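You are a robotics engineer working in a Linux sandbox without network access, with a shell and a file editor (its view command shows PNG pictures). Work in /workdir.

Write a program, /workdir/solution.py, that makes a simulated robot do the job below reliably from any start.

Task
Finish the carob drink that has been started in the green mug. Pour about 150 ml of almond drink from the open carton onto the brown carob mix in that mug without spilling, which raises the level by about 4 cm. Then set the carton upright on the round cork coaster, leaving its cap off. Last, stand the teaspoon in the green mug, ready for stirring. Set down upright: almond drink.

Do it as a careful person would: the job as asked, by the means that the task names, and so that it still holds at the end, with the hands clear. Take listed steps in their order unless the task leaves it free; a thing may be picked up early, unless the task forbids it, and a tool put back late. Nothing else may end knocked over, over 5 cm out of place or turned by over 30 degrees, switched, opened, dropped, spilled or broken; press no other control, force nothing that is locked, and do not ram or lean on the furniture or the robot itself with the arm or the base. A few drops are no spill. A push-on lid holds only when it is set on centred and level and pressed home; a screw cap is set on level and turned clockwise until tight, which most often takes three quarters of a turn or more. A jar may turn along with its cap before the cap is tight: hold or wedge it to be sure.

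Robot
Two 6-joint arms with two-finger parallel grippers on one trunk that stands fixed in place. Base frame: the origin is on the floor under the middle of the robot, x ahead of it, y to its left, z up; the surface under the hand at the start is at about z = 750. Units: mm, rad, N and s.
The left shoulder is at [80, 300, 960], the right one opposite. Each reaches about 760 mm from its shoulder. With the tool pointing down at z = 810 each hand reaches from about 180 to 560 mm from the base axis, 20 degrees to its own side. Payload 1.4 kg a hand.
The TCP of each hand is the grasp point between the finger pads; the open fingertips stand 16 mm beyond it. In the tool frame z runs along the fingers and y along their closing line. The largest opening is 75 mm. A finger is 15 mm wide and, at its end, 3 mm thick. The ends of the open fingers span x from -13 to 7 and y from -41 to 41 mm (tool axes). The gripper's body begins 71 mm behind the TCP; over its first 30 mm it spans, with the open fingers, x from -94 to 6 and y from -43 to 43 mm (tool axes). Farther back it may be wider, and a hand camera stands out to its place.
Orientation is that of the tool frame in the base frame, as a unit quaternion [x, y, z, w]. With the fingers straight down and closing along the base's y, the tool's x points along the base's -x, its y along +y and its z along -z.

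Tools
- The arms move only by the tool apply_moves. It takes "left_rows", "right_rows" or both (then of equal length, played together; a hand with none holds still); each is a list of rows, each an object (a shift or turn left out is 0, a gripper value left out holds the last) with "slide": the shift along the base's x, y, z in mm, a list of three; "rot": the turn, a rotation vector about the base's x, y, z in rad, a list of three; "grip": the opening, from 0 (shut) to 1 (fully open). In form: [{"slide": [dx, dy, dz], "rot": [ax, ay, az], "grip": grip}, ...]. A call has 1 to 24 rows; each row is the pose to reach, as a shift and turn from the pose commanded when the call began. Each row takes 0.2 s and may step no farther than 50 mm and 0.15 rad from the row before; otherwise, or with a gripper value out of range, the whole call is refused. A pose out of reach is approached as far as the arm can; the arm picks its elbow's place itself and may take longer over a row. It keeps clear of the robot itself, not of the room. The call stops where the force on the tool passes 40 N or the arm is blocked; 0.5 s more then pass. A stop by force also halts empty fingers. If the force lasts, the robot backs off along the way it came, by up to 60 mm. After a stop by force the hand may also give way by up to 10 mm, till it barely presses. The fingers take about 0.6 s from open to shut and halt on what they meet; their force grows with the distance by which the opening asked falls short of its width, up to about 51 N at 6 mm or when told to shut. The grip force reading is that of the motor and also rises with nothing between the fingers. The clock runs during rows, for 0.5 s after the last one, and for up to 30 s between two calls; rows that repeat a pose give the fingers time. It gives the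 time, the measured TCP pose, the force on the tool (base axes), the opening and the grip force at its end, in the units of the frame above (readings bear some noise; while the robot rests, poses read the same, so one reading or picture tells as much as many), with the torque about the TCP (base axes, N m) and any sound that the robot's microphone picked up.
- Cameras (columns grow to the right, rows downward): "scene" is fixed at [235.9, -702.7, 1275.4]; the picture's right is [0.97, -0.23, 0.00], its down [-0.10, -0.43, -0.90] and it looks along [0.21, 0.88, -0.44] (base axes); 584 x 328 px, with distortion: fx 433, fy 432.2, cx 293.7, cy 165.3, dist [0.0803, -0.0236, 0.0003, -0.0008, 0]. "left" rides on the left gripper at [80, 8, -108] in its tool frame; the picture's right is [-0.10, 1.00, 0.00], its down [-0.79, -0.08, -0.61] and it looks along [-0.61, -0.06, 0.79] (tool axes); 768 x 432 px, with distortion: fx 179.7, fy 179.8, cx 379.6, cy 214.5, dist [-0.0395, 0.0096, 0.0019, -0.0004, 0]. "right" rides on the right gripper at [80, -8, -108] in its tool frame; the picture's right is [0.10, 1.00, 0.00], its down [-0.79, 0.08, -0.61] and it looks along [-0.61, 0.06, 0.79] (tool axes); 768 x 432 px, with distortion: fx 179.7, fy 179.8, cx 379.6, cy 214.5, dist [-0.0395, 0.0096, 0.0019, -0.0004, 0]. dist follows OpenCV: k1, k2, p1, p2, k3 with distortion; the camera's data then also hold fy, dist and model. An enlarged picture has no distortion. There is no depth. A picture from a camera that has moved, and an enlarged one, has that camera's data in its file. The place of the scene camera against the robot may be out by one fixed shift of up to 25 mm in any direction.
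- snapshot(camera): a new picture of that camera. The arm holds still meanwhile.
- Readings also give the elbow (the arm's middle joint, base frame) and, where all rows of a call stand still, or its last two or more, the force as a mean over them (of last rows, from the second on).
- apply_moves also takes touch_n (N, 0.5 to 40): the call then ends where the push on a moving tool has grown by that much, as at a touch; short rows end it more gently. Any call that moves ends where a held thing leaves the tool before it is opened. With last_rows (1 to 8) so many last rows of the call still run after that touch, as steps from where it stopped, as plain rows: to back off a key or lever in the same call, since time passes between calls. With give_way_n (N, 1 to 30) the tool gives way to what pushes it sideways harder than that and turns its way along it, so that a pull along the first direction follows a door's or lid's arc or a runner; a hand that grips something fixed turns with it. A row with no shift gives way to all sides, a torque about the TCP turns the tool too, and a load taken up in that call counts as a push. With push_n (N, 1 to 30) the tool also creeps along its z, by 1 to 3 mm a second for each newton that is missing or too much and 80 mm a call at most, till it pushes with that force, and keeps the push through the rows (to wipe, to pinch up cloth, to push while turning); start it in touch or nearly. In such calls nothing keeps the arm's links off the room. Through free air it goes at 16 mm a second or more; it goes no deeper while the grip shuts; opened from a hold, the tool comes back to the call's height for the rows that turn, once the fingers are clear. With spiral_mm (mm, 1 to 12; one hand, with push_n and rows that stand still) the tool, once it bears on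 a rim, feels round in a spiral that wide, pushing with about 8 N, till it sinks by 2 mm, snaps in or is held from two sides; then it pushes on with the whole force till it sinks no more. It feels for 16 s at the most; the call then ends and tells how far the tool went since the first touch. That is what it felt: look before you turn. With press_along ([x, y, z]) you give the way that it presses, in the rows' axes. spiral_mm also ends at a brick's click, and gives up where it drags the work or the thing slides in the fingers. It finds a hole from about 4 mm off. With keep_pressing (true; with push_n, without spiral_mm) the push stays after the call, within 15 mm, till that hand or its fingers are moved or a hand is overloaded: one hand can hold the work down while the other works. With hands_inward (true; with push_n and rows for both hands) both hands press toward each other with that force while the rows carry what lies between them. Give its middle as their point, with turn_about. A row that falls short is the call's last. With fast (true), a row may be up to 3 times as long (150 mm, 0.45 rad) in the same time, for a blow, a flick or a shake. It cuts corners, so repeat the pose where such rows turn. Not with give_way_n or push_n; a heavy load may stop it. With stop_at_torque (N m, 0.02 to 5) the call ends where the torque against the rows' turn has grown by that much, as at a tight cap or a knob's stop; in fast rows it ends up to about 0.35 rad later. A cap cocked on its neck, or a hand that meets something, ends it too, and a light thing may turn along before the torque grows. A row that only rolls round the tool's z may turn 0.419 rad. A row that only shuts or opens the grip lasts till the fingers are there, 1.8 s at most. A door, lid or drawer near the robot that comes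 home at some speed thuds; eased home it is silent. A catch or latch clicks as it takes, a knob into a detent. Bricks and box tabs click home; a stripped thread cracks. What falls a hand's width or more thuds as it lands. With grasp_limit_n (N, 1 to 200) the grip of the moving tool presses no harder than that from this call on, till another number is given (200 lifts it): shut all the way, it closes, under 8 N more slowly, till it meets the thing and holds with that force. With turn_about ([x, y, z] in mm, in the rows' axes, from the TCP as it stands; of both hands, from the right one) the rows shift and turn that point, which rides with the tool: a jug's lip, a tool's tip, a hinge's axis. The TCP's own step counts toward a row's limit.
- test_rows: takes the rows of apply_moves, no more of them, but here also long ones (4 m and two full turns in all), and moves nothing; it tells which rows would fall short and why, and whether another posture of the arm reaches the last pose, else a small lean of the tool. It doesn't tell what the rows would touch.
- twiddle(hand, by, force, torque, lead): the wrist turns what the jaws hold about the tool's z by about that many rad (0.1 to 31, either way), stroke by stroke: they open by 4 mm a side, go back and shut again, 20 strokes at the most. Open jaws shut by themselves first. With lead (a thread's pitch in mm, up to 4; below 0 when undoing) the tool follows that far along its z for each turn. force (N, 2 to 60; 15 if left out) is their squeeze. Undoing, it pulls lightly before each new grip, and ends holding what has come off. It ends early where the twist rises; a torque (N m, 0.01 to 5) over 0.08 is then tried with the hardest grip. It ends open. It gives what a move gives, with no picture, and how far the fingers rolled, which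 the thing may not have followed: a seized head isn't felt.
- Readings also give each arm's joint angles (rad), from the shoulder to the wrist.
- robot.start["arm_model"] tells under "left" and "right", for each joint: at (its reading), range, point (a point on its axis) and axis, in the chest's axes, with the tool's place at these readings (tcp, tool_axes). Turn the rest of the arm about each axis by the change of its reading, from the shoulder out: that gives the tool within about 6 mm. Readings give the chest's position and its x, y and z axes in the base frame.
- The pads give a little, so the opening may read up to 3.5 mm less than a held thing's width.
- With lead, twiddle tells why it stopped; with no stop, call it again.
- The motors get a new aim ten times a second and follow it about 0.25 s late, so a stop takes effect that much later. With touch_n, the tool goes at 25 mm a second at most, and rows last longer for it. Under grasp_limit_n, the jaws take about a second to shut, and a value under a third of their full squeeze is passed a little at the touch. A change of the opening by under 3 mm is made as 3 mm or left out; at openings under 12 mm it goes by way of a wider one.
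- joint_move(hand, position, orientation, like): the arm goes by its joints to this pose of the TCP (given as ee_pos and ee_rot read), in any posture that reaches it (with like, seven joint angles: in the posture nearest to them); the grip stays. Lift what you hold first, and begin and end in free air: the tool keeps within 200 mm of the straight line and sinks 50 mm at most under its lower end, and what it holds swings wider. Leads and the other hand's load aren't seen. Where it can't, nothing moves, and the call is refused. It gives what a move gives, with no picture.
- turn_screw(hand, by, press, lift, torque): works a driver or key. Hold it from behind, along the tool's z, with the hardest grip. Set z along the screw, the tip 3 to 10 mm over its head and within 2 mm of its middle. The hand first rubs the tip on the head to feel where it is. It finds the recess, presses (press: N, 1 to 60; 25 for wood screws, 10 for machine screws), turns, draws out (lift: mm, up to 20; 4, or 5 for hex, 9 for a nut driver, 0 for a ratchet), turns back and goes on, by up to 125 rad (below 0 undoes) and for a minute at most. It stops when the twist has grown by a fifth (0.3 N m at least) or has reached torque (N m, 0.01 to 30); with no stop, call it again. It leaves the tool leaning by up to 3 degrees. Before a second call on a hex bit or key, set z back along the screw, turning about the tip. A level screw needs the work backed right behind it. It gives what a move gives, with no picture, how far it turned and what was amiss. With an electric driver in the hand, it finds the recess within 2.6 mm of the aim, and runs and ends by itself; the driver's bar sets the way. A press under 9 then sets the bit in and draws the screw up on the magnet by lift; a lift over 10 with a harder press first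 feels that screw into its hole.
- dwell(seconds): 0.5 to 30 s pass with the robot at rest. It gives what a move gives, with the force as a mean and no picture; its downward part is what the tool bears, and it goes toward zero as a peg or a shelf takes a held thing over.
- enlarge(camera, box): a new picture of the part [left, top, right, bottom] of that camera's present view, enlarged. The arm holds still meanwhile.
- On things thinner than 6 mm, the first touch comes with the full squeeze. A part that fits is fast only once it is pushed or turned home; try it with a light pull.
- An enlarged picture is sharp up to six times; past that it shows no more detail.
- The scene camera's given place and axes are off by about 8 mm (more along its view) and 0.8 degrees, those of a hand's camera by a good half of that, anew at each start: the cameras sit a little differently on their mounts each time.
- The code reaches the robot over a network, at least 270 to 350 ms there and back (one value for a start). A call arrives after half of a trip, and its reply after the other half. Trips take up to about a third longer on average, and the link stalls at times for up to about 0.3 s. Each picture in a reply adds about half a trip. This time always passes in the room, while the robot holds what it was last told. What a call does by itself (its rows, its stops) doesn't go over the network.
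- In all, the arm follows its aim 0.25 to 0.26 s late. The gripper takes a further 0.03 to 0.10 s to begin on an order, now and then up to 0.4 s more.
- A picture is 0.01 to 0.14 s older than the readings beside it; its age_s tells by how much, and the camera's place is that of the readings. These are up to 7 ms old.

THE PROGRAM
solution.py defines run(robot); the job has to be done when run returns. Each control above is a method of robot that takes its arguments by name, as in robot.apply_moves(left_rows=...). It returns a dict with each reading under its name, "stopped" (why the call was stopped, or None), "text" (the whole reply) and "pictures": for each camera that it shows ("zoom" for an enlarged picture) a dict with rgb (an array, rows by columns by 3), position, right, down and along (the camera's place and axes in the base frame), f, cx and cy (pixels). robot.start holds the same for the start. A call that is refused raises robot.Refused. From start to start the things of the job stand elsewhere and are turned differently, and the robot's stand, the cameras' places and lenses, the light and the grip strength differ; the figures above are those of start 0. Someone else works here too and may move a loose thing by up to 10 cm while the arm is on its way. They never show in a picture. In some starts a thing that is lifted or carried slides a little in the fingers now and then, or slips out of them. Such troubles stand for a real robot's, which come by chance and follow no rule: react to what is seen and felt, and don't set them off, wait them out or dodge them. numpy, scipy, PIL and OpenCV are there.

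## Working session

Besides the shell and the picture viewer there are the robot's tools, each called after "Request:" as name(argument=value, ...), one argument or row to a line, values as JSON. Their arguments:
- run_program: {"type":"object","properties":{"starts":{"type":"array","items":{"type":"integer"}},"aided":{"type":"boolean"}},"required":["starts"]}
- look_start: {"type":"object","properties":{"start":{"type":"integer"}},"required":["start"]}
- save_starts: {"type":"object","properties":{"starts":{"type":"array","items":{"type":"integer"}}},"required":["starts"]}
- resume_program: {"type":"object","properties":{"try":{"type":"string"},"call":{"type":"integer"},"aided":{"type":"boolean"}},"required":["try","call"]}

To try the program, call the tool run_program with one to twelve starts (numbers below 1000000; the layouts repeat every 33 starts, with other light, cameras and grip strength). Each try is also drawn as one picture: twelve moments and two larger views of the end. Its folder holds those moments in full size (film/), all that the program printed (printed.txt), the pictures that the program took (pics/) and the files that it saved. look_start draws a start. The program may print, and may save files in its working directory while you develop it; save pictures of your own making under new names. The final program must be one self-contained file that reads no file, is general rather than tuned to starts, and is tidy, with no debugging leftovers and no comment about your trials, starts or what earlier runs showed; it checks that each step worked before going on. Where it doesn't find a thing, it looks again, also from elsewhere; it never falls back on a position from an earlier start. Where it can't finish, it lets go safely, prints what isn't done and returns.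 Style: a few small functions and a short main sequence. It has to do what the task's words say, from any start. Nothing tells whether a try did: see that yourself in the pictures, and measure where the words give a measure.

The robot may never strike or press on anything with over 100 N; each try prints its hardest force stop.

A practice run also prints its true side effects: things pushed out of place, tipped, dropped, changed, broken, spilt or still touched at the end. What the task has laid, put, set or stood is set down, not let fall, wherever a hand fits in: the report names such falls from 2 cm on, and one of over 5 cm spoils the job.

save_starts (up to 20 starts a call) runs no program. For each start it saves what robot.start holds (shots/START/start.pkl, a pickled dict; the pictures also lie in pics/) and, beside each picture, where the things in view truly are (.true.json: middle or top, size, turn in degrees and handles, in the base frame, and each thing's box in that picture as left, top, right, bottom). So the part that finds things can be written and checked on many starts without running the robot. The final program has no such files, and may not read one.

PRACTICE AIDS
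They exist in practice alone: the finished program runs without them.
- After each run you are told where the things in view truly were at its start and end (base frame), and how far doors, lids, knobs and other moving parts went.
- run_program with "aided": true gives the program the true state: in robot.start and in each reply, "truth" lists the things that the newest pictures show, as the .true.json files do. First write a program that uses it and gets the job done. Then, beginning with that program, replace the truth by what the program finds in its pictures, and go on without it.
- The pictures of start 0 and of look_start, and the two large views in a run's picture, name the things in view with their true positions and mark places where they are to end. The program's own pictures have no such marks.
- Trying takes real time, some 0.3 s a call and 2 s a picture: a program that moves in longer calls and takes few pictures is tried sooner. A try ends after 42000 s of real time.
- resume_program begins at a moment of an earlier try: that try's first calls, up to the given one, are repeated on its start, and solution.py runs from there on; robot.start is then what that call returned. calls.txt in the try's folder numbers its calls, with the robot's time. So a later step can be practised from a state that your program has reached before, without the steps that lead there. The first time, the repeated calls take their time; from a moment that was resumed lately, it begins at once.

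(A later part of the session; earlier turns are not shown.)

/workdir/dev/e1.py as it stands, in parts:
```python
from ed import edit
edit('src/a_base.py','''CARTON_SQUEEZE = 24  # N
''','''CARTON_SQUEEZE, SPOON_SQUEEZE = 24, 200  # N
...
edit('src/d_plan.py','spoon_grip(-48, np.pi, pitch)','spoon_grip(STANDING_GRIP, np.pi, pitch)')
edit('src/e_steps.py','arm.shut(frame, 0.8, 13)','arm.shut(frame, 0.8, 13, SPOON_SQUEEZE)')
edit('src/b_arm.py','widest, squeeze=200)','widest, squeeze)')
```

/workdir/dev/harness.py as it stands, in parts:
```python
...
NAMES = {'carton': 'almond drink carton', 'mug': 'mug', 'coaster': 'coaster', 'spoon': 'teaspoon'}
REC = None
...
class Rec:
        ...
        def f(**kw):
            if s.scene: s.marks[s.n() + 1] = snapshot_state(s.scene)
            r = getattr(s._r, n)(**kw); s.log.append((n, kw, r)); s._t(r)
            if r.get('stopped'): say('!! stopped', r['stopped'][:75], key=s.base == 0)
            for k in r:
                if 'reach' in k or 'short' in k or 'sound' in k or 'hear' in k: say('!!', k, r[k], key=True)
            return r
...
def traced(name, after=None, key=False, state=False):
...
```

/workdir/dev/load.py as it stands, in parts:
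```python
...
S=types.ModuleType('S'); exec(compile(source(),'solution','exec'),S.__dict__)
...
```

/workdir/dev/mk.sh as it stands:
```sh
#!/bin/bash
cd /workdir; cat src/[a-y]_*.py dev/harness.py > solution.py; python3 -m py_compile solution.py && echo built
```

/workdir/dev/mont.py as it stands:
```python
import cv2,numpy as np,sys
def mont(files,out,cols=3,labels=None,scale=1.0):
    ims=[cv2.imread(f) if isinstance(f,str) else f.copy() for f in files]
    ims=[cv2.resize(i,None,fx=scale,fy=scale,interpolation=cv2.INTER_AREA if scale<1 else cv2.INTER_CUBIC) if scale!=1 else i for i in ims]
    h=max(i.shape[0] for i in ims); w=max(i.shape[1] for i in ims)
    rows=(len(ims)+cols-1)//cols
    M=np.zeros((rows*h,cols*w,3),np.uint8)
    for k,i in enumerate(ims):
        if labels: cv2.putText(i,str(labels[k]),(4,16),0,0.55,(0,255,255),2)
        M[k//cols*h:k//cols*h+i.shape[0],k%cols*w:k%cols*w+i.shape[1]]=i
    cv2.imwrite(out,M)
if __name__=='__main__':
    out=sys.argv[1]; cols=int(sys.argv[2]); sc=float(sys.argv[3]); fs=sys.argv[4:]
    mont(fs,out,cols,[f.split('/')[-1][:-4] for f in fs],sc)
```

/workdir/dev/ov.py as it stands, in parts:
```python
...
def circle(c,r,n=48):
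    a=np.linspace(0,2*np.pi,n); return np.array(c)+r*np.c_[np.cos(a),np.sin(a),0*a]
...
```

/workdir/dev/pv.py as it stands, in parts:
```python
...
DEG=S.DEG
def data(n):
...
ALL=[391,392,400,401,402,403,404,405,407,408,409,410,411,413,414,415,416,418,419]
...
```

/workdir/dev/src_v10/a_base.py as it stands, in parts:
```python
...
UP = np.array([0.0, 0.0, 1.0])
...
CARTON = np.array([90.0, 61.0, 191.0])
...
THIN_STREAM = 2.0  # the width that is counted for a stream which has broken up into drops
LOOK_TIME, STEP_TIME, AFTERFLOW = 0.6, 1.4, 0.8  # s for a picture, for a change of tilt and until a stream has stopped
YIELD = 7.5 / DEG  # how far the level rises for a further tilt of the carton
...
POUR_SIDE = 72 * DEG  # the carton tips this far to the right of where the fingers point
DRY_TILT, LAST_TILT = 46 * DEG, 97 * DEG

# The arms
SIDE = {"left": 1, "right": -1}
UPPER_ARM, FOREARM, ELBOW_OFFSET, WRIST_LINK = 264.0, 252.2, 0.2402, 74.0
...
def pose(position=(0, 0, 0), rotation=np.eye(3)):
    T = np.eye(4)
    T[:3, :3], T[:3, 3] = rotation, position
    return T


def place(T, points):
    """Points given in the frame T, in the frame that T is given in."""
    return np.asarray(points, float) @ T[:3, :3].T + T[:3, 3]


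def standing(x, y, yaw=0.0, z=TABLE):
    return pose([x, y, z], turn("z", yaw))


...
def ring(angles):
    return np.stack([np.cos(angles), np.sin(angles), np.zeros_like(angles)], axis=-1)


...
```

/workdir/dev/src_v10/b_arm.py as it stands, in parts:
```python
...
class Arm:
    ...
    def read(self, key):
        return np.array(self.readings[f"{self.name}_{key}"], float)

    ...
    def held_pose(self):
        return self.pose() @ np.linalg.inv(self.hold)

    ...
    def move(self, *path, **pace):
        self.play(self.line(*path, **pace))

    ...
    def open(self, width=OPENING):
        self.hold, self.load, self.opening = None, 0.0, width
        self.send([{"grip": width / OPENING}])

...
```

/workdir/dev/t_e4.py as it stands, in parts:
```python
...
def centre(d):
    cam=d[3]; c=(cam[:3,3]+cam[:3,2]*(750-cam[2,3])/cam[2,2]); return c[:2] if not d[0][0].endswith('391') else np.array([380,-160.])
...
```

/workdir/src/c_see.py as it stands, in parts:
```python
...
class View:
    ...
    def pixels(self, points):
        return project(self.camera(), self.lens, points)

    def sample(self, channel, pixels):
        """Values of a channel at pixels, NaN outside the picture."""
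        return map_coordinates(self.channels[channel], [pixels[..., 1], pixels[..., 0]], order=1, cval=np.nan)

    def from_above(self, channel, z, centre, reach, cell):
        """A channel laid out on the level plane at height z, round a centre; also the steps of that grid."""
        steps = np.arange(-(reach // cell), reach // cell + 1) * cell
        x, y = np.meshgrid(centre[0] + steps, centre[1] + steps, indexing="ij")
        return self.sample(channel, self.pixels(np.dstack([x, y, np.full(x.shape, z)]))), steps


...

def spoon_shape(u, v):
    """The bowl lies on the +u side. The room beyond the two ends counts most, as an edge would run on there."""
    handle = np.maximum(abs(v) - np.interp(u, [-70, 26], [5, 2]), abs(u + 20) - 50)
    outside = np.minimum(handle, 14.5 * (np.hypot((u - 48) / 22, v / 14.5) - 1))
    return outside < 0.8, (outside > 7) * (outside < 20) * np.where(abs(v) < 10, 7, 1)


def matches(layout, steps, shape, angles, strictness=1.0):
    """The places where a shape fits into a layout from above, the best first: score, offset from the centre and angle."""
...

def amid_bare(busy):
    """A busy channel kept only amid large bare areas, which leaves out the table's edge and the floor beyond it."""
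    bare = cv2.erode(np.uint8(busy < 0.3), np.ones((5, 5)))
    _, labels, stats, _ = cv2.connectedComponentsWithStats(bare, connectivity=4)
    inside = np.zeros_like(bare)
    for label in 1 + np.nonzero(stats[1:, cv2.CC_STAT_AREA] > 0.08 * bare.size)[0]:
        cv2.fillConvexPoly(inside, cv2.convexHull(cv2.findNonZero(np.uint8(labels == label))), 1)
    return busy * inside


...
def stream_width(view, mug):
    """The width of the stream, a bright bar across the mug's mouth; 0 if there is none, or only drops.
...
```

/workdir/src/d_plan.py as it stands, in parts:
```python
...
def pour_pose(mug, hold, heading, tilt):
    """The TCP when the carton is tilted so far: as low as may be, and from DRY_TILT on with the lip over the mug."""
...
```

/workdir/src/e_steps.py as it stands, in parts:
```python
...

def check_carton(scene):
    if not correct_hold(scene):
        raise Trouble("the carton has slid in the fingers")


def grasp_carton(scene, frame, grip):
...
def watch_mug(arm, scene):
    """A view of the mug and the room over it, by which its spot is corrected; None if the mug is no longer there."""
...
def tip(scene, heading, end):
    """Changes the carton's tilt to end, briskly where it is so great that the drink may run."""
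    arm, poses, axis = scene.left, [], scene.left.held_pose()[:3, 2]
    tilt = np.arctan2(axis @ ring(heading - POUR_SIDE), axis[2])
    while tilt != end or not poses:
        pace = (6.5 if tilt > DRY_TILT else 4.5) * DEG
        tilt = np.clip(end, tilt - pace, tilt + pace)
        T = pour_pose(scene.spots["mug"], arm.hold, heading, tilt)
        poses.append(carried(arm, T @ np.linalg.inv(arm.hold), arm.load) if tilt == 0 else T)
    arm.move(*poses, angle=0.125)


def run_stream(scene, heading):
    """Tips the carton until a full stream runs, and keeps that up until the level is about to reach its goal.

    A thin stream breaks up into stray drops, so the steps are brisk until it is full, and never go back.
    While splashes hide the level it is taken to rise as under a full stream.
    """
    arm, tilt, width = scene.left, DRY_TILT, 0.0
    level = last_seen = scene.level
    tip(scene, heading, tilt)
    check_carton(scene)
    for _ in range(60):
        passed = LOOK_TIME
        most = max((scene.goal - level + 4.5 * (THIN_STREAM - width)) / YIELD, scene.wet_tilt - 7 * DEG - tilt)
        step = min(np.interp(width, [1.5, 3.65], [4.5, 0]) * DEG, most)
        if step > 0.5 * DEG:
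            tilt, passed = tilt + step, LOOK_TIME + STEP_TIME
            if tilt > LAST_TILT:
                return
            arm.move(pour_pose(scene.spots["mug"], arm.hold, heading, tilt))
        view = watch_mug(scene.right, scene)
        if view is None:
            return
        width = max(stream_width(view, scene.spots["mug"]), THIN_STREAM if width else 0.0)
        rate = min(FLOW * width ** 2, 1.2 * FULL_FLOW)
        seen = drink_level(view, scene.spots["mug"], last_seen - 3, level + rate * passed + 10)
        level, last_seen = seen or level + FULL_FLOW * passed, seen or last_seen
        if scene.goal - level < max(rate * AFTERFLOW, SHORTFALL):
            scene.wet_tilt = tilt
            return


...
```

```bash
cd /workdir/dev; cat > t2.py <<'EOF'
from pv import *
def spout_shape(u,v):
    r=np.hypot(u,v); return (r>19)&(r<28), r<14
def layout_(v,ch,F,reach=66,cell=1.5):
    steps=np.arange(-(reach//cell),reach//cell+1)*cell; x,y=np.meshgrid(steps,steps,indexing='ij')
    return v.sample(ch,v.pixels(S.place(F,np.dstack([x,y,0*x])))),steps
if __name__=='__main__':
    ims=[];names=[]
    for n in ALL:
        d,V,(e,p,h,hold)=data(n); row=[]
        for k in range(1,8):
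            v=V[k]; C=S.pour_pose(d['mug'],hold,h,S.DRY_TILT+(k+1)*4.5*DEG)@np.linalg.inv(hold); F=C@S.pose([0,0,191])
            L,steps=layout_(v,'beige',F); sc,off,_=next(S.matches(L,steps,spout_shape,[0.0]))
            out=S.ring(np.array(-S.POUR_SIDE))[:2]; side=np.array([-out[1],out[0]])
            row.append(f'{sc:.2f}({off@side:+4.0f},{off@out:+4.0f})')
            if k in (1,3,5):
                im=cv2.cvtColor(np.uint8(255*np.nan_to_num(L,nan=0.3)),cv2.COLOR_GRAY2BGR); im=cv2.resize(im,None,fx=1.5,fy=1.5); c=((off-steps[0])/1.5*1.5)[::-1]
                cv2.circle(im,tuple(np.int32(c)),16,(0,0,255),1); ims.append(im); names.append(f'{n}')
        print(n,' '.join(row))
    mont(ims,'/workdir/dev/m.png',12,names,1.0)
EOF
time python3 t2.py
```

```text
391 0.47(  +7,  +8) 0.75(  +7,  +8) 0.85(  +7,  +8) 0.85(  +3,  +9) 0.86(  +5,  +8) 0.83(  +5, +13) 0.80(  +7, +12)
392 0.35( -25, +47) 0.49(  +5, +14) 0.66(  +7, +12) 0.79(  +7, +13) 0.83(  +2, +17) 0.83(  +6, +15) 0.80(  +3, +20)
400 0.30( -22, +43) 0.42(  -1, +12) 0.62(  +3, +10) 0.76(  -1, +12) 0.86(  +0,  +9) 0.87(  -1, +12) 0.87(  -2, +15)
401 0.40(  -0, +11) 0.44(  +1,  +8) 0.61(  -1, +12) 0.83(  -1, +12) 0.82(  +1, +10) 0.81(  -0, +11) 0.78(  +0, +14)
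402 0.52(  +2, +17) 0.71(  +3, +15) 0.76(  +3, +10) 0.83(  +2,  +7) 0.84(  +1, +10) 0.84(  +2, +13) 0.81(  +2, +19)
403 0.34( -16, +40) 0.34( -23, +38) 0.43(  +1,  +8) 0.67(  +3,  +6) 0.77(  +3,  +6) 0.79(  -0,  +6) 0.80(  -4,  +3)
404 0.61(  +3, +15) 0.71(  +6, +11) 0.74(  +3, +10) 0.83(  +2, +12) 0.84(  +1, +10) 0.85(  +4, +12) 0.79(  +4, +16)
405 0.54(  +6, +15) 0.77(  +2, +17) 0.85(  +6, +10) 0.85(  +3, +14) 0.84(  +4, +12) 0.81(  +3, +20) 0.79(  +4, +16)
407 0.45(  +4, +11) 0.52(  +6,  +7) 0.70(  +7,  +8) 0.75(  +4, +12) 0.84(  +3,  +9) 0.87(  +4,  +8) 0.84(  +4, +16)
408 0.48(  +8,  +4) 0.68(  +8,  +9) 0.85(  +9,  +6) 0.85(  +6,  +7) 0.86(  +7,  +7) 0.83(  +6, +10) 0.82(  +6, +10)
409 0.39(  +8, +15) 0.48(  +5, +14) 0.78( +10, +14) 0.84(  +8, +14) 0.85(  +6, +16) 0.84(  +9, +17) 0.76(  +8, +20)
410 0.39(  +5,  +9) 0.54(  +9, +12) 0.72(  +4, +16) 0.81(  +6, +15) 0.86(  +5, +13) 0.84(  +7, +17) 0.80(  +7, +21)
411 0.49(  +5, +13) 0.67(  +8,  +9) 0.75(  +3, +14) 0.77(  +8, +10) 0.86(  +2, +13) 0.86(  +3, +14) 0.85(  +4, +16)
413 0.41(  +0,  +9) 0.57(  +2,  +9) 0.72(  +1, +10) 0.75(  +0,  +9) 0.77(  +1, +11) 0.85(  -1, +14) 0.85(  +1, +13)
414 0.33( -20, +42) 0.36(  +9,  +6) 0.55(  +8,  +9) 0.73(  +6, +11) 0.84(  +5,  +9) 0.85(  +8,  +9) 0.82(  +8, +10)
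415 0.51(  +6, +10) 0.67(  +6, +10) 0.75(  +3,  +9) 0.75(  +4, +11) 0.83(  +5,  +8) 0.84(  +5,  +9) 0.85(  +4, +12)
416 0.45(  +4, +11) 0.60(  +4, +11) 0.73(  +6, +10) 0.75(  +5,  +9) 0.82(  +4, +11) 0.80(  +5, +14) 0.75(  +5, +14)
418 0.38( +18, +17) 0.53( +20, +16) 0.70( +20, +17) 0.72( +21, +15) 0.72( +21, +19) 0.81( +20, +22) 0.82( +18, +26)
419 0.58(  +7, +12) 0.74(  +6, +15) 0.88(  +8, +15) 0.95(  +4, +17) 0.94(  +6, +15) 0.92(  +7, +21) 0.85(  +8, +20)
real	0m8.453s
user	0m7.598s
sys	0m0.601s
```

View /workdir/dev/m.png

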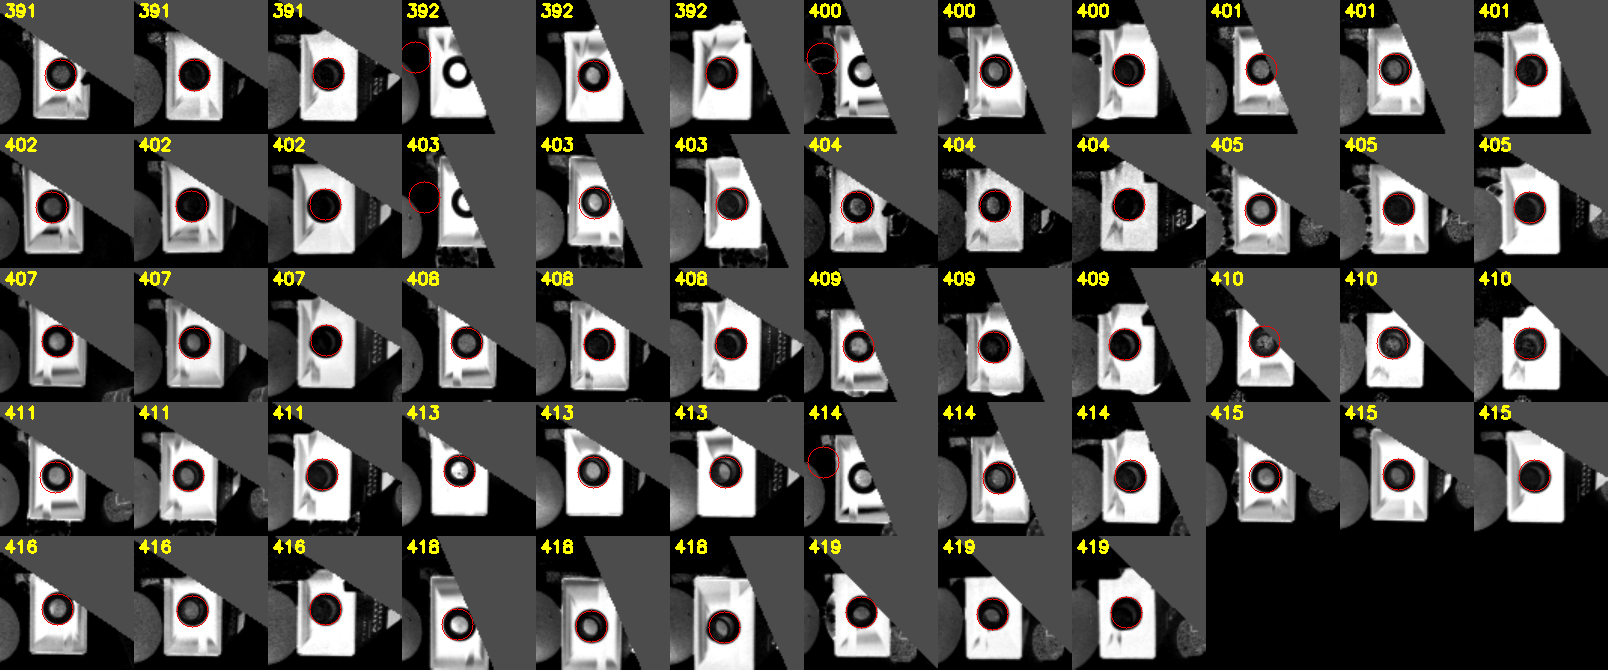

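```bash
cd /workdir; python3 - <<'EOF'
import re
def sub(path,a,b):
    s=open(path).read(); assert s.count(a)==1,(path,a,s.count(a)); open(path,'w').write(s.replace(a,b))
sub('src/a_base.py','''DRY_TILT, LAST_TILT = 46 * DEG, 97 * DEG
''','''DRY_TILT, LAST_TILT = 46 * DEG, 97 * DEG
AIMING_TILTS = (58 * DEG, 75 * DEG)  # between which the spout faces the watching camera
SPOUT_SAG = 11.0  # by which the spout is meant to hang below its planned place
''')
sub('src/c_see.py','''    def from_above(self, channel, z, centre, reach, cell):
        """A channel laid out on the level plane at height z, round a centre; also the steps of that grid."""
        steps = np.arange(-(reach // cell), reach // cell + 1) * cell
        x, y = np.meshgrid(centre[0] + steps, centre[1] + steps, indexing="ij")
        return self.sample(channel, self.pixels(np.dstack([x, y, np.full(x.shape, z)]))), steps
''','''    def laid_out(self, channel, frame, reach, cell):
        """A channel laid out on a frame's xy plane, round its origin; also the steps of that grid."""
        steps = np.arange(-(reach // cell), reach // cell + 1) * cell
        x, y = np.meshgrid(steps, steps, indexing="ij")
        return self.sample(channel, self.pixels(place(frame, np.dstack([x, y, 0 * x])))), steps

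    def from_above(self, channel, z, centre, reach, cell):
        return self.laid_out(channel, standing(*centre[:2], z=z), reach, cell)
''')
sub('src/c_see.py','''def spoon_shape(u, v):''','''def spout_shape(u, v):
    r = np.hypot(u, v)
    return (r > 19) & (r < 28), r < 14


def spoon_shape(u, v):''')
sub('src/c_see.py','''def amid_bare(busy):''','''def spout_offset(view, frame):
    """Where the spout is seen in the plane of the top of a carton at frame, in that frame's axes; None if it is not."""
    score, offset, _ = next(matches(*view.laid_out("beige", frame @ pose(CARTON[2] * UP), 66, 1.5), spout_shape, [0.0]))
    return np.r_[offset, 0] if score > 0.6 else None


def amid_bare(busy):''')
sub('src/e_steps.py','''def run_stream(scene, heading):''','''def aim_spout(arm, view, T):
    """Takes most of the spout's miss, as seen with the TCP sent to T, into the hold, so that the next move makes it up."""
    offset = spout_offset(view, T @ np.linalg.inv(arm.hold))
    if offset is not None:
        arm.hold = pose(0.7 * (SPOUT_SAG * ring(np.array(-POUR_SIDE)) - offset)) @ arm.hold


def run_stream(scene, heading):''')
sub('src/e_steps.py','''    for _ in range(60):
        passed = LOOK_TIME
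        most = max((scene.goal - level + 4.5 * (THIN_STREAM - width)) / YIELD, scene.wet_tilt - 7 * DEG - tilt)
        step = min(np.interp(width, [1.5, 3.65], [4.5, 0]) * DEG, most)
        if step > 0.5 * DEG:
            tilt, passed = tilt + step, LOOK_TIME + STEP_TIME
            if tilt > LAST_TILT:
                return
            arm.move(pour_pose(scene.spots["mug"], arm.hold, heading, tilt))
        view = watch_mug(scene.right, scene)
        if view is None:
            return
        width = max(stream_width(view, scene.spots["mug"]), THIN_STREAM if width else 0.0)
''','''    for _ in range(60):
        passed, T = LOOK_TIME, None
        most = max((scene.goal - level + 4.5 * (THIN_STREAM - width)) / YIELD, scene.wet_tilt - 7 * DEG - tilt)
        step = min(np.interp(width, [1.5, 3.65], [4.5, 0]) * DEG, most)
        if step > 0.5 * DEG:
            tilt, passed = tilt + step, LOOK_TIME + STEP_TIME
            if tilt > LAST_TILT:
                return
            arm.move(T := pour_pose(scene.spots["mug"], arm.hold, heading, tilt))
        view = watch_mug(scene.right, scene)
        if view is None:
            return
        if T is not None and AIMING_TILTS[0] < tilt < AIMING_TILTS[1]:
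            aim_spout(arm, view, T)
        width = max(stream_width(view, scene.spots["mug"]), THIN_STREAM if width else 0.0)
''')
EOF
cd dev; cat > t3.py <<'EOF'
from pv import *
out=S.ring(np.array(-S.POUR_SIDE)); side=np.cross(S.UP,out)
for n in ALL:
    d,V,(e,p,h,hold)=data(n); row=[]
    for k in range(2,6):
        arm=types.SimpleNamespace(hold=hold); t=S.DRY_TILT+(k+1)*4.5*DEG; T=S.pour_pose(d['mug'],hold,h,t); S.aim_spout(arm,V[k],T)
        row.append(str((S.pour_pose(d['mug'],arm.hold,h,t)-T)[:3,3].round().astype(int)))
    print(n,round(h/DEG),' '.join(row))
EOF
python3 t3.py; cat traces.py | head -60
```

```text
391 -15 [-5 -1 -2] [-5 -1 -2] [-2 -1 -1] [-4 -1 -2]
392 -30 [0 0 0] [-5  1  1] [-4  2  1] [-1  1  4]
400 -30 [0 0 0] [-2  0  0] [1 0 1] [ 0  0 -1]
401 -25 [0 0 0] [1 0 1] [1 0 1] [-1  0 -1]
402 -10 [-2  1  3] [-2  0  0] [-2 -1 -3] [-1  0 -1]
403 -35 [0 0 0] [0 0 0] [-2 -1 -3] [-2  0 -4]
404 -10 [-4  0  0] [-2  0  0] [-2  0  1] [-1  0 -1]
405 -30 [-1  2  3] [-4  1 -1] [-2  1  2] [-3  1  1]
407 -30 [0 0 0] [-5  0 -2] [-3  1  1] [-2  0 -1]
408 -30 [-6  0 -1] [-7  0 -3] [-4  0 -3] [-5  0 -3]
409 -35 [0 0 0] [-6  3  2] [-5  2  2] [-4  2  3]
410 -30 [0 0 0] [-3  2  3] [-4  2  2] [-4  1  1]
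411 -30 [-6  0 -1] [-2  1  2] [-5  1  0] [-1  1  2]
413 -25 [0 0 0] [-1  0 -1] [ 0  0 -1] [-1  0  0]
414 -35 [0 0 0] [0 0 0] [-4  1  0] [-3  1 -1]
415 -25 [-4  0 -1] [-2  0 -1] [-3  0  0] [-4  0 -2]
416 -25 [-3  0  0] [-4  0 -1] [-3  0 -1] [-3  0  0]
418 -45 [0 0 0] [-11   8   4] [-12   7   2] [-12   8   6]
419 -5 [-5  0  2] [-6  0  3] [-3  1  4] [-4  0  2]
for n in ('pour_drink', 'set_carton_on_coaster', 'stand_spoon', 'take_carton', 'take_spoon', 'let_go'): traced(n, state=True)
traced('survey', lambda r, sc: [(n, versus(n, s)) for n, s in sc.spots.items()] + [a.tips is not None for a in sc.arms], state=True)
traced('sight', lambda r, arm, name, *a: f'{arm.name} {name} ' + (f'{r[0][:2]} {versus(name, r[0])}' if r else 'NONE'))
traced('grasp_carton', lambda r, sc, f, g: f'{r} pitch {np.degrees(np.arcsin(-g[2, 2])):.0f} ' + (f'hold-grip {(sc.left.hold - g)[:3, 3]} w {sc.left.read("grip_width")}' if r else ''))
traced('drink_level', lambda r, v, mug, *a: f'{r and round(r, 1)} t={REC.scene.left.readings["clock"]} {versus("mug", mug)} {held(REC.scene.left, "carton")}')
traced('stream_width', lambda r, *a: r)
traced('read_level', lambda r, sc: f'{r} {sc.level and round(sc.level, 1)} goal {sc.goal and round(sc.goal, 1)}', key=True)
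traced('slid_hold', lambda r, f, v, h: r is not None and f'{(r - h)[:3, 3]} {np.degrees(rotvec(h[:3, :3].T @ r[:3, :3]))[1]:.1f}deg')
traced('check_carton', lambda r, sc: held(sc.left, 'carton'))
traced('coaster_near', lambda r, v, s: f'{r and (r[0] - s)[:2]} {trace(v, "coaster", standing(*s), 8)[1]:.2f}')
traced('newcomer', lambda r, e, v, mug: f'{len(r)} ' + (f'{r[r[:, 2].argmin()] - np.r_[mug[:2], MUG_TOP]}' if len(r) else '') + (f' expect {place(REC.scene.right.held_pose(), SPOON_TIP) - np.r_[mug[:2], MUG_TOP]} {held(REC.scene.right, "spoon")}' if REC.scene.right.hold is not None else ''))
traced('carry', lambda r, sc, g: f'droop {sc.left.droop(sc.left.pose(), sc.left.load):.2f} off {(sc.left.held_pose() - g)[:3, 3]} {held(sc.left, "carton")}')
traced('set_down', lambda r, sc, f: f'{sc.spots["carton"][:2]} aim {f[:2, 3]}')
traced('touch_down', lambda r, arm, T: f'off {(arm.pose() - T)[:3, 3]}')
traced('grasp_spoon', lambda r, sc, f, g: f'{r} z {g[:3, 2] * 100} w {sc.right.read("grip_width")}')
traced('handle_offset', lambda r, *a: np.degrees(np.arctan2(r[1], r[0])).round() if r.any() else None)
traced('lay_spoon', lambda r, sc, f: f'{sc.spots["spoon"][:2]}')
_matches = matches
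def matches(layout, steps, shape, *a, **k):
    for r in _matches(layout, steps, shape, *a, **k):
        if shape is spoon_shape and steps[1] - steps[0] == 1: say(f'spoon score {r[0]:.2f}')
        yield r
traced('lift_carton', lambda r, sc: held(sc.left, 'carton') + f' droop {sc.left.droop(sc.left.pose(), sc.left.load):.2f}')
traced('get_ready_to_pour', lambda r, sc: f'heading {np.degrees(r):.0f}')
if os.path.exists('/workdir/dev/only.txt'):
    for k in list(STEPS):
        if STEPS[k].__name__ not in open('/workdir/dev/only.txt').read().split(): del STEPS[k]
traced('spoon_is_in_mug', lambda r, sc: r, key=True)
```

```bash
cd /workdir; python3 - <<'EOF'
def sub(path,a,b):
    s=open(path).read(); assert s.count(a)==1,(path,a,s.count(a)); open(path,'w').write(s.replace(a,b))
sub('src/e_steps.py','''    check_carton(scene)
    for _ in range(60):
        passed, T = LOOK_TIME, None
''','''    check_carton(scene)
    T = arm.pose()
    for _ in range(60):
        passed = LOOK_TIME
''')
sub('src/e_steps.py','''            arm.move(T := pour_pose(scene.spots["mug"], arm.hold, heading, tilt))
''','''            T = pour_pose(scene.spots["mug"], arm.hold, heading, tilt)
            arm.move(T)
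''')
sub('src/e_steps.py','''        if T is not None and AIMING_TILTS''','''        if AIMING_TILTS''')
EOF
cat >> dev/traces.py <<'EOF'
def _spout(r, v, f):
    a = REC.scene.left; o = ring(np.array(-POUR_SIDE)); s = np.cross(UP, o); t = REC.truth.get(NAMES['carton'])
    d = place(a.held_pose(), [0, 0, 191]) - place(f, [0, 0, 191])
    return (f'side {r @ s:.0f} out {r @ o:.0f}' if r is not None else 'NONE') + f' believed-planned {d} true-planned {t and t["centre"] - place(f, [0, 0, 101.5])} tilt {t and t["tilt"]} vs {np.degrees(np.arccos(f[2, 2])):.0f}'
traced('spout_offset', _spout, key=True)
EOF
echo "survey pour_drink" > dev/only.txt; sh dev/mk.sh
```

```text
built
```

Request:
run_program(
  starts=[418,410],
  aided=true,
)

```text
start 418: the program ran to its end; ended at 140 s after 82 calls; force stops 0; side effects: almond carton is still touched; picture: runs/064_start418/film.png
truly, at the start (base frame, mm): almond drink carton middle [413.0, 233.0, 851.0], turned -25.0 degrees; mug middle [403.0, 5.0, 797.0], turned 69.0 degrees; coaster middle [595.0, 213.0, 753.0], turned 100.0 degrees; teaspoon middle [485.0, -257.0, 757.0], turned 131.0 degrees; lid middle [400.0, 320.0, 755.0], turned -90.0 degrees; kitchen scale tare button middle [522.0, 441.0, 769.0], slid to -0.0 (shut 0.0, open 2.0); lid middle [721.0, 275.0, 849.0], turned -75.0 degrees; carob jar middle [721.0, 275.0, 801.0], turned -75.0 degrees; kitchen scale middle [605.0, 500.0, 759.0], turned -87.0 degrees; small dish middle [721.0, -345.0, 763.0], turned -90.0 degrees; napkin middle [611.0, -576.0, 752.0], its own corners [[539.0, -491.0, 751.0], [536.0, -503.0, 752.0], [544.0, -500.0, 753.0], [546.0, -499.0, 755.0]], 27% lying open; small dish middle [760.0, 40.0,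 763.0], turned -90.0 degrees
truly, at the end (base frame, mm): almond drink carton middle [463.0, 126.0, 885.0], turned -45.0 degrees; mug middle [403.0, 5.0, 797.0], turned 69.0 degrees; coaster middle [595.0, 213.0, 753.0], turned 100.0 degrees; teaspoon middle [485.0, -257.0, 757.0], turned 131.0 degrees; lid middle [400.0, 320.0, 755.0], turned -90.0 degrees; lid middle [721.0, 275.0, 849.0], turned -75.0 degrees; carob jar middle [721.0, 275.0, 801.0], turned -75.0 degrees; kitchen scale tare button middle [522.0, 441.0, 769.0], slid to -0.0 (shut 0.0, open 2.0); small dish middle [760.0, 40.0, 763.0], turned -90.0 degrees; kitchen scale middle [605.0, 500.0, 759.0], turned -87.0 degrees
truly, parts that move: kitchen scale tare button slides from 0 (shut) to 2 (open) mm: -0 at the start, -0 to -0 on the way, -0 at the end
[1] !! left hand out of reach, approached as far as the arm can row 2 (row 2: joint 4 at its end (1 is at the shoulder); short by 8.0 mm and 0.0 rad)
[43] read_level True 23.1 goal 63.1
[54] spout_offset NONE believed-planned [-0.  1. -1.] true-planned [  8. -14.  -5.] tilt 60 vs 60
[56] spout_offset side 17 out 15 believed-planned [ 1. -2.  3.] true-planned [  9. -18.  -2.] tilt 64 vs 64
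[58] spout_offset side 2 out 15 believed-planned [-0.  1. -3.] true-planned [-3. -9. -5.] tilt 68 vs 68
[60] spout_offset side 1 out 10 believed-planned [ 0. -0.  2.] true-planned [-2. -9.  3.] tilt 73 vs 73
[82] read_level True 60.0 goal 63.1
Done: the level has risen by 37 mm, the carton is on the coaster and the spoon stands in the mug.

start 410: the program ran to its end; ended at 235 s after 139 calls; force stops 0; side effects: almond carton is still touched; picture: runs/064_start410/film.png
truly, at the start (base frame, mm): almond drink carton middle [370.0, 220.0, 851.0], turned 133.0 degrees; mug middle [557.0, -4.0, 797.0], turned -145.0 degrees; coaster middle [549.0, 241.0, 753.0], turned -49.0 degrees; teaspoon middle [515.0, -173.0, 757.0], turned -144.0 degrees; lid middle [400.0, 320.0, 755.0], turned -90.0 degrees; kitchen scale tare button middle [522.0, 441.0, 769.0], slid to -0.0 (shut 0.0, open 2.0); lid middle [685.0, 310.0, 849.0], turned -75.0 degrees; carob jar middle [685.0, 310.0, 801.0], turned -75.0 degrees; kitchen scale middle [605.0, 500.0, 759.0], turned -87.0 degrees; small dish middle [685.0, -310.0, 763.0], turned -90.0 degrees; small dish middle [725.0, 75.0, 763.0], turned -90.0 degrees; napkin middle [611.0, -576.0, 752.0], its own corners [[539.0, -491.0, 751.0], [536.0, -503.0, 752.0], [544.0, -500.0, 753.0], [546.0, -499.0, 755.0]], 27% lying open; lid middle [900.0, 465.0, 859.0], turned -82.0 degrees; almonds jar middle [900.0, 465.0, 806.0], turned -82.0 degrees
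truly, at the end (base frame, mm): almond drink carton middle [600.0, 157.0, 883.0], turned 151.0 degrees; mug middle [557.0, -4.0, 797.0], turned -145.0 degrees; coaster middle [549.0, 241.0, 753.0], turned -49.0 degrees; teaspoon middle [515.0, -173.0, 757.0], turned -144.0 degrees; lid middle [685.0, 310.0, 849.0], turned -75.0 degrees; carob jar middle [685.0, 310.0, 801.0], turned -75.0 degrees; small dish middle [725.0, 75.0, 763.0], turned -90.0 degrees; lid middle [400.0, 320.0, 755.0], turned -90.0 degrees; painted mug middle [800.0, -63.0, 801.0], turned -90.0 degrees; kitchen scale tare button middle [522.0, 441.0, 769.0], slid to -0.0 (shut 0.0, open 2.0); syrup bottle flip lid middle [925.0, 155.0, 921.0], turned to -0.0 degrees (shut 0.0, open 150.0); syrup bottle middle [925.0, 155.0, 833.0], turned -96.0 degrees; lid middle [930.0, 50.0, 844.0], turned -80.0 degrees; kitchen scale middle [605.0, 500.0, 759.0], turned -87.0 degrees; spice jar middle [930.0, 50.0, 800.0], turned -80.0 degrees; lid middle [900.0, 465.0, 859.0], turned -82.0 degrees
truly, parts that move: kitchen scale tare button slides from 0 (shut) to 2 (open) mm: -0 at the start, -0 to -0 on the way, -0 at the end; syrup bottle flip lid turns from 0 (shut) to 150 (open) degrees: -0 at the start, -0 to -0 on the way, -0 at the end
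[1] !! left hand out of reach, approached as far as the arm can row 2 (row 2: joint 4 at its end (1 is at the shoulder); short by 9.0 mm and 0.0 rad)
pour_drink: the carton has slid in the fingers
[46] !! left hand out of reach, approached as far as the arm can row 1 (row 1: the arm can't take that pose from this posture; short by 0.0 mm and 0.052 rad)
[67] read_level True 22.3 goal 62.3
[78] spout_offset side 5 out 8 believed-planned [-0. -1.  2.] true-planned [ 1. -1. -2.] tilt 59 vs 60
[80] spout_offset side 1 out 11 believed-planned [-1.  1. -1.] true-planned [-4.  1. -7.] tilt 64 vs 64
[82] spout_offset side 1 out 13 believed-planned [ 0. -1. -1.] true-planned [-3. -1. -6.] tilt 69 vs 68
[84] spout_offset side -1 out 9 believed-planned [-0.  2. -0.] true-planned [-4.  2. -4.] tilt 73 vs 73
[102] read_level True 50.4 goal 62.3
[105] read_level True 50.5 goal 62.3
[116] spout_offset NONE believed-planned [0. 0. 1.] true-planned [ 2.  2. -5.] tilt 59 vs 60
[118] spout_offset NONE believed-planned [ 0. -1.  1.] true-planned [ 3.  1. -4.] tilt 64 vs 64
[120] spout_offset side 2 out 9 believed-planned [-1.  0.  2.] true-planned [ 2.  3. -3.] tilt 68 vs 68
[122] spout_offset side 0 out 14 believed-planned [-0.  2. -1.] true-planned [ 1.  1. -7.] tilt 73 vs 73
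[139] read_level True 60.3 goal 62.3
Done: the level has risen by 38 mm, the carton is on the coaster and the spoon stands in the mug.
```

```bash
cd /workdir; ls runs | tail -4; cat dev/only.txt; grep -E "drink_level|stream_width|spout|read_level|slid|raised|check_carton" runs/064_start410/trace.txt | cut -c1-170 | sed -n 1,110p
```

```text
062_start420
062_start439
064_start410
064_start418
survey pour_drink
[42] slid_hold [ 0.  0. 40.] -2.1deg
[42] check_carton raised the carton has slid in the fingers
[42] pour_drink raised the carton has slid in the fingers
[44] slid_hold [ 0.  0. 40.] -2.2deg
[66] slid_hold [ 0.  0. -0.] -0.2deg
[66] check_carton tilt 0.3 load 6.8 w 58.2 | true-est own [-0. -2. -5.] tilt 0
[67] drink_level 22.3 t=134.3 err [-3. -4.] tilt 0.3 load 6.8 w 58.2 | true-est own [-0. -2. -5.] tilt 0
[67] read_level True 22.3 goal 62.3
[69] slid_hold [ 0.  0. -0.] -0.2deg
[69] check_carton tilt 0.4 load 7.1 w 58.2 | true-est own [-2.  1. -3.] tilt 1
[72] slid_hold [0. 0. 9.] 2.0deg
[72] check_carton tilt 44.8 load 6.7 w 58.2 | true-est own [ 1. -3. -3.] tilt 45
[74] stream_width 0.0
[74] drink_level 22.4 t=152.1 err [-3. -5.] tilt 50.5 load 7.3 w 58.2 | true-est own [ 1. -2. -2.] tilt 51
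[76] stream_width 0.0
[76] drink_level 22.8 t=154.3 err [-3. -5.] tilt 55.2 load 6.9 w 58.2 | true-est own [ 1. -3. -2.] tilt 55
[78] spout_offset side 5 out 8 believed-planned [-0. -1.  2.] true-planned [ 1. -1. -2.] tilt 59 vs 60
[78] stream_width 0.0
[78] drink_level 23.1 t=156.6 err [-3. -5.] tilt 59.3 load 6.6 w 58.2 | true-est own [-1. -5. -2.] tilt 59
[80] spout_offset side 1 out 11 believed-planned [-1.  1. -1.] true-planned [-4.  1. -7.] tilt 64 vs 64
[80] stream_width 0.0
[80] drink_level 23.4 t=158.9 err [-3. -5.] tilt 63.9 load 6.8 w 58.2 | true-est own [-2. -5. -2.] tilt 64
[82] spout_offset side 1 out 13 believed-planned [ 0. -1. -1.] true-planned [-3. -1. -6.] tilt 69 vs 68
[82] stream_width 0.0
[82] drink_level 23.3 t=161.2 err [-3. -5.] tilt 68.6 load 6.9 w 58.2 | true-est own [-2. -5. -1.] tilt 69
[84] spout_offset side -1 out 9 believed-planned [-0.  2. -0.] true-planned [-4.  2. -4.] tilt 73 vs 73
[84] stream_width 0.0
[84] drink_level 23.4 t=163.5 err [-3. -5.] tilt 73.3 load 6.9 w 58.2 | true-est own [-0. -6. -0.] tilt 73
[86] stream_width 0.0
[86] drink_level 25.2 t=165.8 err [-3. -6.] tilt 77.6 load 6.8 w 58.2 | true-est own [-1. -6. -1.] tilt 78
[88] stream_width 0.0
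[88] drink_level 25.7 t=168.1 err [-3. -6.] tilt 82.4 load 6.8 w 58.2 | true-est own [-0. -6. -1.] tilt 82
[90] stream_width 3.25
[90] drink_level 29.0 t=170.4 err [-3. -6.] tilt 86.5 load 6.9 w 58.2 | true-est own [-1. -7.  1.] tilt 87
[92] stream_width 3.25
[92] drink_level 29.2 t=172.6 err [-2. -6.] tilt 87.4 load 6.7 w 58.2 | true-est own [-0. -6.  1.] tilt 88
[94] stream_width 3.375
[94] drink_level 41.1 t=174.9 err [-2. -6.] tilt 88.2 load 6.2 w 58.2 | true-est own [-0. -6.  0.] tilt 88
[96] stream_width 3.0
[96] drink_level 46.0 t=177.1 err [-2. -6.] tilt 88.5 load 6.1 w 58.2 | true-est own [-1. -6.  0.] tilt 89
[98] stream_width 4.0
[98] drink_level None t=179.4 err [-2. -6.] tilt 90.3 load 5.4 w 58.2 | true-est own [-1. -6.  1.] tilt 90
[102] drink_level 50.4 t=184.9 err [-2. -4.] tilt 0.1 load 5.7 w 58.2 | true-est own [-5. -4. -3.] tilt 1
[102] read_level True 50.4 goal 62.3
[104] slid_hold [0. 0. 9.] 2.1deg
[104] check_carton tilt 0.1 load 5.7 w 58.2 | true-est own [-1. -1. -3.] tilt 1
[105] drink_level 50.5 t=184.9 err [-4. -3.] tilt 0.1 load 5.7 w 58.2 | true-est own [-1. -1. -4.] tilt 1
[105] read_level True 50.5 goal 62.3
[107] slid_hold [0. 0. 9.] 2.1deg
[107] check_carton tilt 0.4 load 5.4 w 58.2 | true-est own [-1. -1. -2.] tilt 0
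[110] slid_hold [0. 0. 9.] 2.1deg
[110] check_carton tilt 45.5 load 5.0 w 58.2 | true-est own [ 2. -2. -2.] tilt 46
[112] stream_width 0.0
[112] drink_level 49.7 t=200.1 err [-5. -4.] tilt 50.5 load 5.3 w 58.2 | true-est own [ 2. -2. -5.] tilt 50
[114] stream_width 0.0
[114] drink_level 50.1 t=202.4 err [-5. -4.] tilt 55.0 load 5.7 w 58.2 | true-est own [ 2. -3. -4.] tilt 55
[116] spout_offset NONE believed-planned [0. 0. 1.] true-planned [ 2.  2. -5.] tilt 59 vs 60
[116] stream_width 0.0
[116] drink_level 50.9 t=205.0 err [-5. -4.] tilt 59.3 load 5.7 w 58.2 | true-est own [ 2. -3. -4.] tilt 59
[118] spout_offset NONE believed-planned [ 0. -1.  1.] true-planned [ 3.  1. -4.] tilt 64 vs 64
[118] stream_width 0.0
[118] drink_level 50.5 t=207.2 err [-5. -5.] tilt 64.0 load 5.4 w 58.2 | true-est own [ 3. -3. -4.] tilt 64
[120] spout_offset side 2 out 9 believed-planned [-1.  0.  2.] true-planned [ 2.  3. -3.] tilt 68 vs 68
[120] stream_width 0.0
[120] drink_level 50.6 t=209.6 err [-6. -5.] tilt 68.6 load 5.1 w 58.2 | true-est own [ 2. -5. -4.] tilt 68
[122] spout_offset side 0 out 14 believed-planned [-0.  2. -1.] true-planned [ 1.  1. -7.] tilt 73 vs 73
[122] stream_width 0.0
[122] drink_level 50.4 t=211.9 err [-6. -5.] tilt 72.9 load 5.3 w 58.2 | true-est own [ 2. -3. -1.] tilt 73
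[124] stream_width 0.0
[124] drink_level 50.5 t=214.2 err [-6. -5.] tilt 78.1 load 5.3 w 58.2 | true-est own [ 1. -3. -2.] tilt 78
[126] stream_width 0.0
[126] drink_level 52.4 t=216.5 err [-6. -5.] tilt 81.9 load 5.2 w 58.2 | true-est own [ 2. -2. -3.] tilt 82
[130] stream_width 0.0
[130] drink_level 53.6 t=218.7 err [-4. -3.] tilt 84.8 load 5.3 w 58.2 | true-est own [ 2. -4. -3.] tilt 85
[132] stream_width 0.0
[132] drink_level 52.8 t=223.0 err [-4. -4.] tilt 86.8 load 5.3 w 58.2 | true-est own [ 2. -3. -1.] tilt 87
[134] stream_width 2.25
[134] drink_level 54.3 t=225.2 err [-4. -4.] tilt 89.5 load 5.5 w 58.2 | true-est own [ 2. -3. -2.] tilt 89
[136] stream_width 2.75
[136] drink_level 57.3 t=227.5 err [-4. -4.] tilt 90.6 load 5.5 w 58.2 | true-est own [ 2. -3. -1.] tilt 90
[137] stream_width 2.25
[137] drink_level 58.3 t=227.5 err [-4. -4.] tilt 90.6 load 5.5 w 58.2 | true-est own [ 2. -3. -1.] tilt 90
[139] drink_level 60.3 t=233.8 err [-4. -4.] tilt 0.6 load 5.3 w 58.2 | true-est own [-2. -1. -5.] tilt 2
[139] read_level True 60.3 goal 62.3
```

```bash
cd /workdir; grep -E "drink_level|stream_width|spout|read_level|slid|raised" runs/064_start418/trace.txt | cut -c1-170; cd dev; ls ../runs/064_start418/pics | tr '\n' ' '
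```

```text
[42] slid_hold [0. 0. 0.] -0.1deg
[43] drink_level 23.1 t=87.0 err [-7. -2.] tilt 0.3 load 7.5 w 58.4 | true-est own [12. -4.  3.] tilt 0
[43] read_level True 23.1 goal 63.1
[45] slid_hold [0. 0. 0.] -0.1deg
[48] slid_hold [0. 0. 0.] -0.1deg
[50] stream_width 0.0
[50] drink_level 23.2 t=102.1 err [-6. -1.] tilt 50.6 load 7.6 w 58.4 | true-est own [16. -4.  7.] tilt 50
[52] stream_width 0.0
[52] drink_level 23.8 t=104.4 err [-6. -1.] tilt 54.9 load 7.8 w 58.4 | true-est own [16. -3.  8.] tilt 55
[54] spout_offset NONE believed-planned [-0.  1. -1.] true-planned [  8. -14.  -5.] tilt 60 vs 60
[54] stream_width 0.0
[54] drink_level 23.4 t=106.7 err [-6. -1.] tilt 59.6 load 8.0 w 58.4 | true-est own [16. -4.  7.] tilt 60
[56] spout_offset side 17 out 15 believed-planned [ 1. -2.  3.] true-planned [  9. -18.  -2.] tilt 64 vs 64
[56] stream_width 0.0
[56] drink_level 23.4 t=108.9 err [-5. -1.] tilt 64.1 load 7.4 w 58.4 | true-est own [ 4. -5.  8.] tilt 64
[58] spout_offset side 2 out 15 believed-planned [-0.  1. -3.] true-planned [-3. -9. -5.] tilt 68 vs 68
[58] stream_width 0.0
[58] drink_level 22.7 t=111.2 err [-5. -1.] tilt 68.6 load 8.1 w 58.4 | true-est own [ 2. -2.  9.] tilt 68
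[60] spout_offset side 1 out 10 believed-planned [ 0. -0.  2.] true-planned [-2. -9.  3.] tilt 73 vs 73
[60] stream_width 0.0
[60] drink_level 23.6 t=113.5 err [-5. -1.] tilt 73.3 load 7.6 w 58.4 | true-est own [ 2. -2.  9.] tilt 73
[62] stream_width 0.0
[62] drink_level 22.2 t=115.8 err [-5. -1.] tilt 77.4 load 7.2 w 58.4 | true-est own [ 2. -2.  9.] tilt 77
[64] stream_width 0.0
[64] drink_level 26.0 t=118.1 err [-5. -1.] tilt 82.2 load 7.1 w 58.4 | true-est own [ 1. -2. 10.] tilt 82
[66] stream_width 3.5
[66] drink_level 31.4 t=120.4 err [-5. -1.] tilt 86.8 load 7.3 w 58.4 | true-est own [ 3. -2. 10.] tilt 86
[67] stream_width 4.25
[67] drink_level 31.2 t=120.4 err [-5. -1.] tilt 86.8 load 7.3 w 58.4 | true-est own [ 3. -2. 10.] tilt 86
[68] stream_width 2.625
[68] drink_level 31.3 t=120.4 err [-5. -1.] tilt 86.8 load 7.3 w 58.4 | true-est own [ 3. -2. 10.] tilt 86
[70] stream_width 4.0
[70] drink_level 31.9 t=123.8 err [-5. -1.] tilt 88.7 load 6.8 w 58.4 | true-est own [ 4. -2. 10.] tilt 88
[71] stream_width 3.5
[71] drink_level 42.3 t=123.8 err [-5. -1.] tilt 88.7 load 6.8 w 58.4 | true-est own [ 4. -2. 10.] tilt 88
[72] stream_width 3.25
[72] drink_level 42.2 t=123.8 err [-4. -1.] tilt 88.7 load 6.8 w 58.4 | true-est own [ 4. -2. 10.] tilt 88
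[74] stream_width 4.0
[74] drink_level 49.2 t=127.4 err [-4. -1.] tilt 89.7 load 6.6 w 58.4 | true-est own [ 3. -1. 11.] tilt 89
[75] stream_width 3.0
[75] drink_level 50.3 t=127.4 err [-4. -1.] tilt 89.7 load 6.6 w 58.4 | true-est own [ 3. -1. 11.] tilt 89
[77] stream_width 3.5
[77] drink_level 53.5 t=130.2 err [-4. -1.] tilt 90.3 load 6.3 w 58.4 | true-est own [ 4. -1. 11.] tilt 89
[78] stream_width 0.0
[78] drink_level 56.0 t=130.2 err [-4. -1.] tilt 90.3 load 6.3 w 58.4 | true-est own [ 4. -1. 11.] tilt 89
[80] stream_width 0.0
[80] drink_level 59.2 t=133.2 err [-4. -1.] tilt 91.3 load 5.8 w 58.4 | true-est own [ 3. -0.  9.] tilt 90
[82] drink_level 60.0 t=138.9 err [-4. -1.] tilt 1.0 load 5.4 w 58.4 | true-est own [ 1. -2. -3.] tilt 2
[82] read_level True 60.0 goal 63.1
000_left.json 000_left.png 000_right.json 000_right.png 000_scene.json 000_scene.png 006_zoom.json 006_zoom.png 007_zoom.json 007_zoom.png 010_zoom.json 010_zoom.png 014_zoom.json 014_zoom.png 016_zoom.json 016_zoom.png 017_zoom.json 017_zoom.png 021_zoom.json 021_zoom.png 022_zoom.json 022_zoom.png 025_zoom.json 025_zoom.png 027_zoom.json 027_zoom.png 031_zoom.json 031_zoom.png 032_zoom.json 032_zoom.png 038_zoom.json 038_zoom.png 042_zoom.json 042_zoom.png 048_zoom.json 048_zoom.png 054_zoom.json 054_zoom.png 055_zoom.json 055_zoom.png 057_zoom.json 057_zoom.png 058_zoom.json 058_zoom.png 061_zoom.json 061_zoom.png 064_zoom.json 064_zoom.png 066_zoom.json 066_zoom.png 068_zoom.json 068_zoom.png 071_zoom.json 071_zoom.png 073_zoom.json 073_zoom.png 075_zoom.json 075_zoom.png 078_zoom.json 078_zoom.png 080_zoom.json 080_zoom.png 082_zoom.json 082_zoom.png 083_zoom.json 083_zoom.png 084_zoom.json 084_zoom.png 087_zoom.json 087_zoom.png 088_zoom.json 088_zoom.png 089_zoom.json 089_zoom.png 091_zoom.json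 091_zoom.png 092_zoom.json 092_zoom.png 095_zoom.json 095_zoom.png 096_zoom.json 096_zoom.png 098_zoom.json 098_zoom.png 101_zoom.json 101_zoom.png 
```

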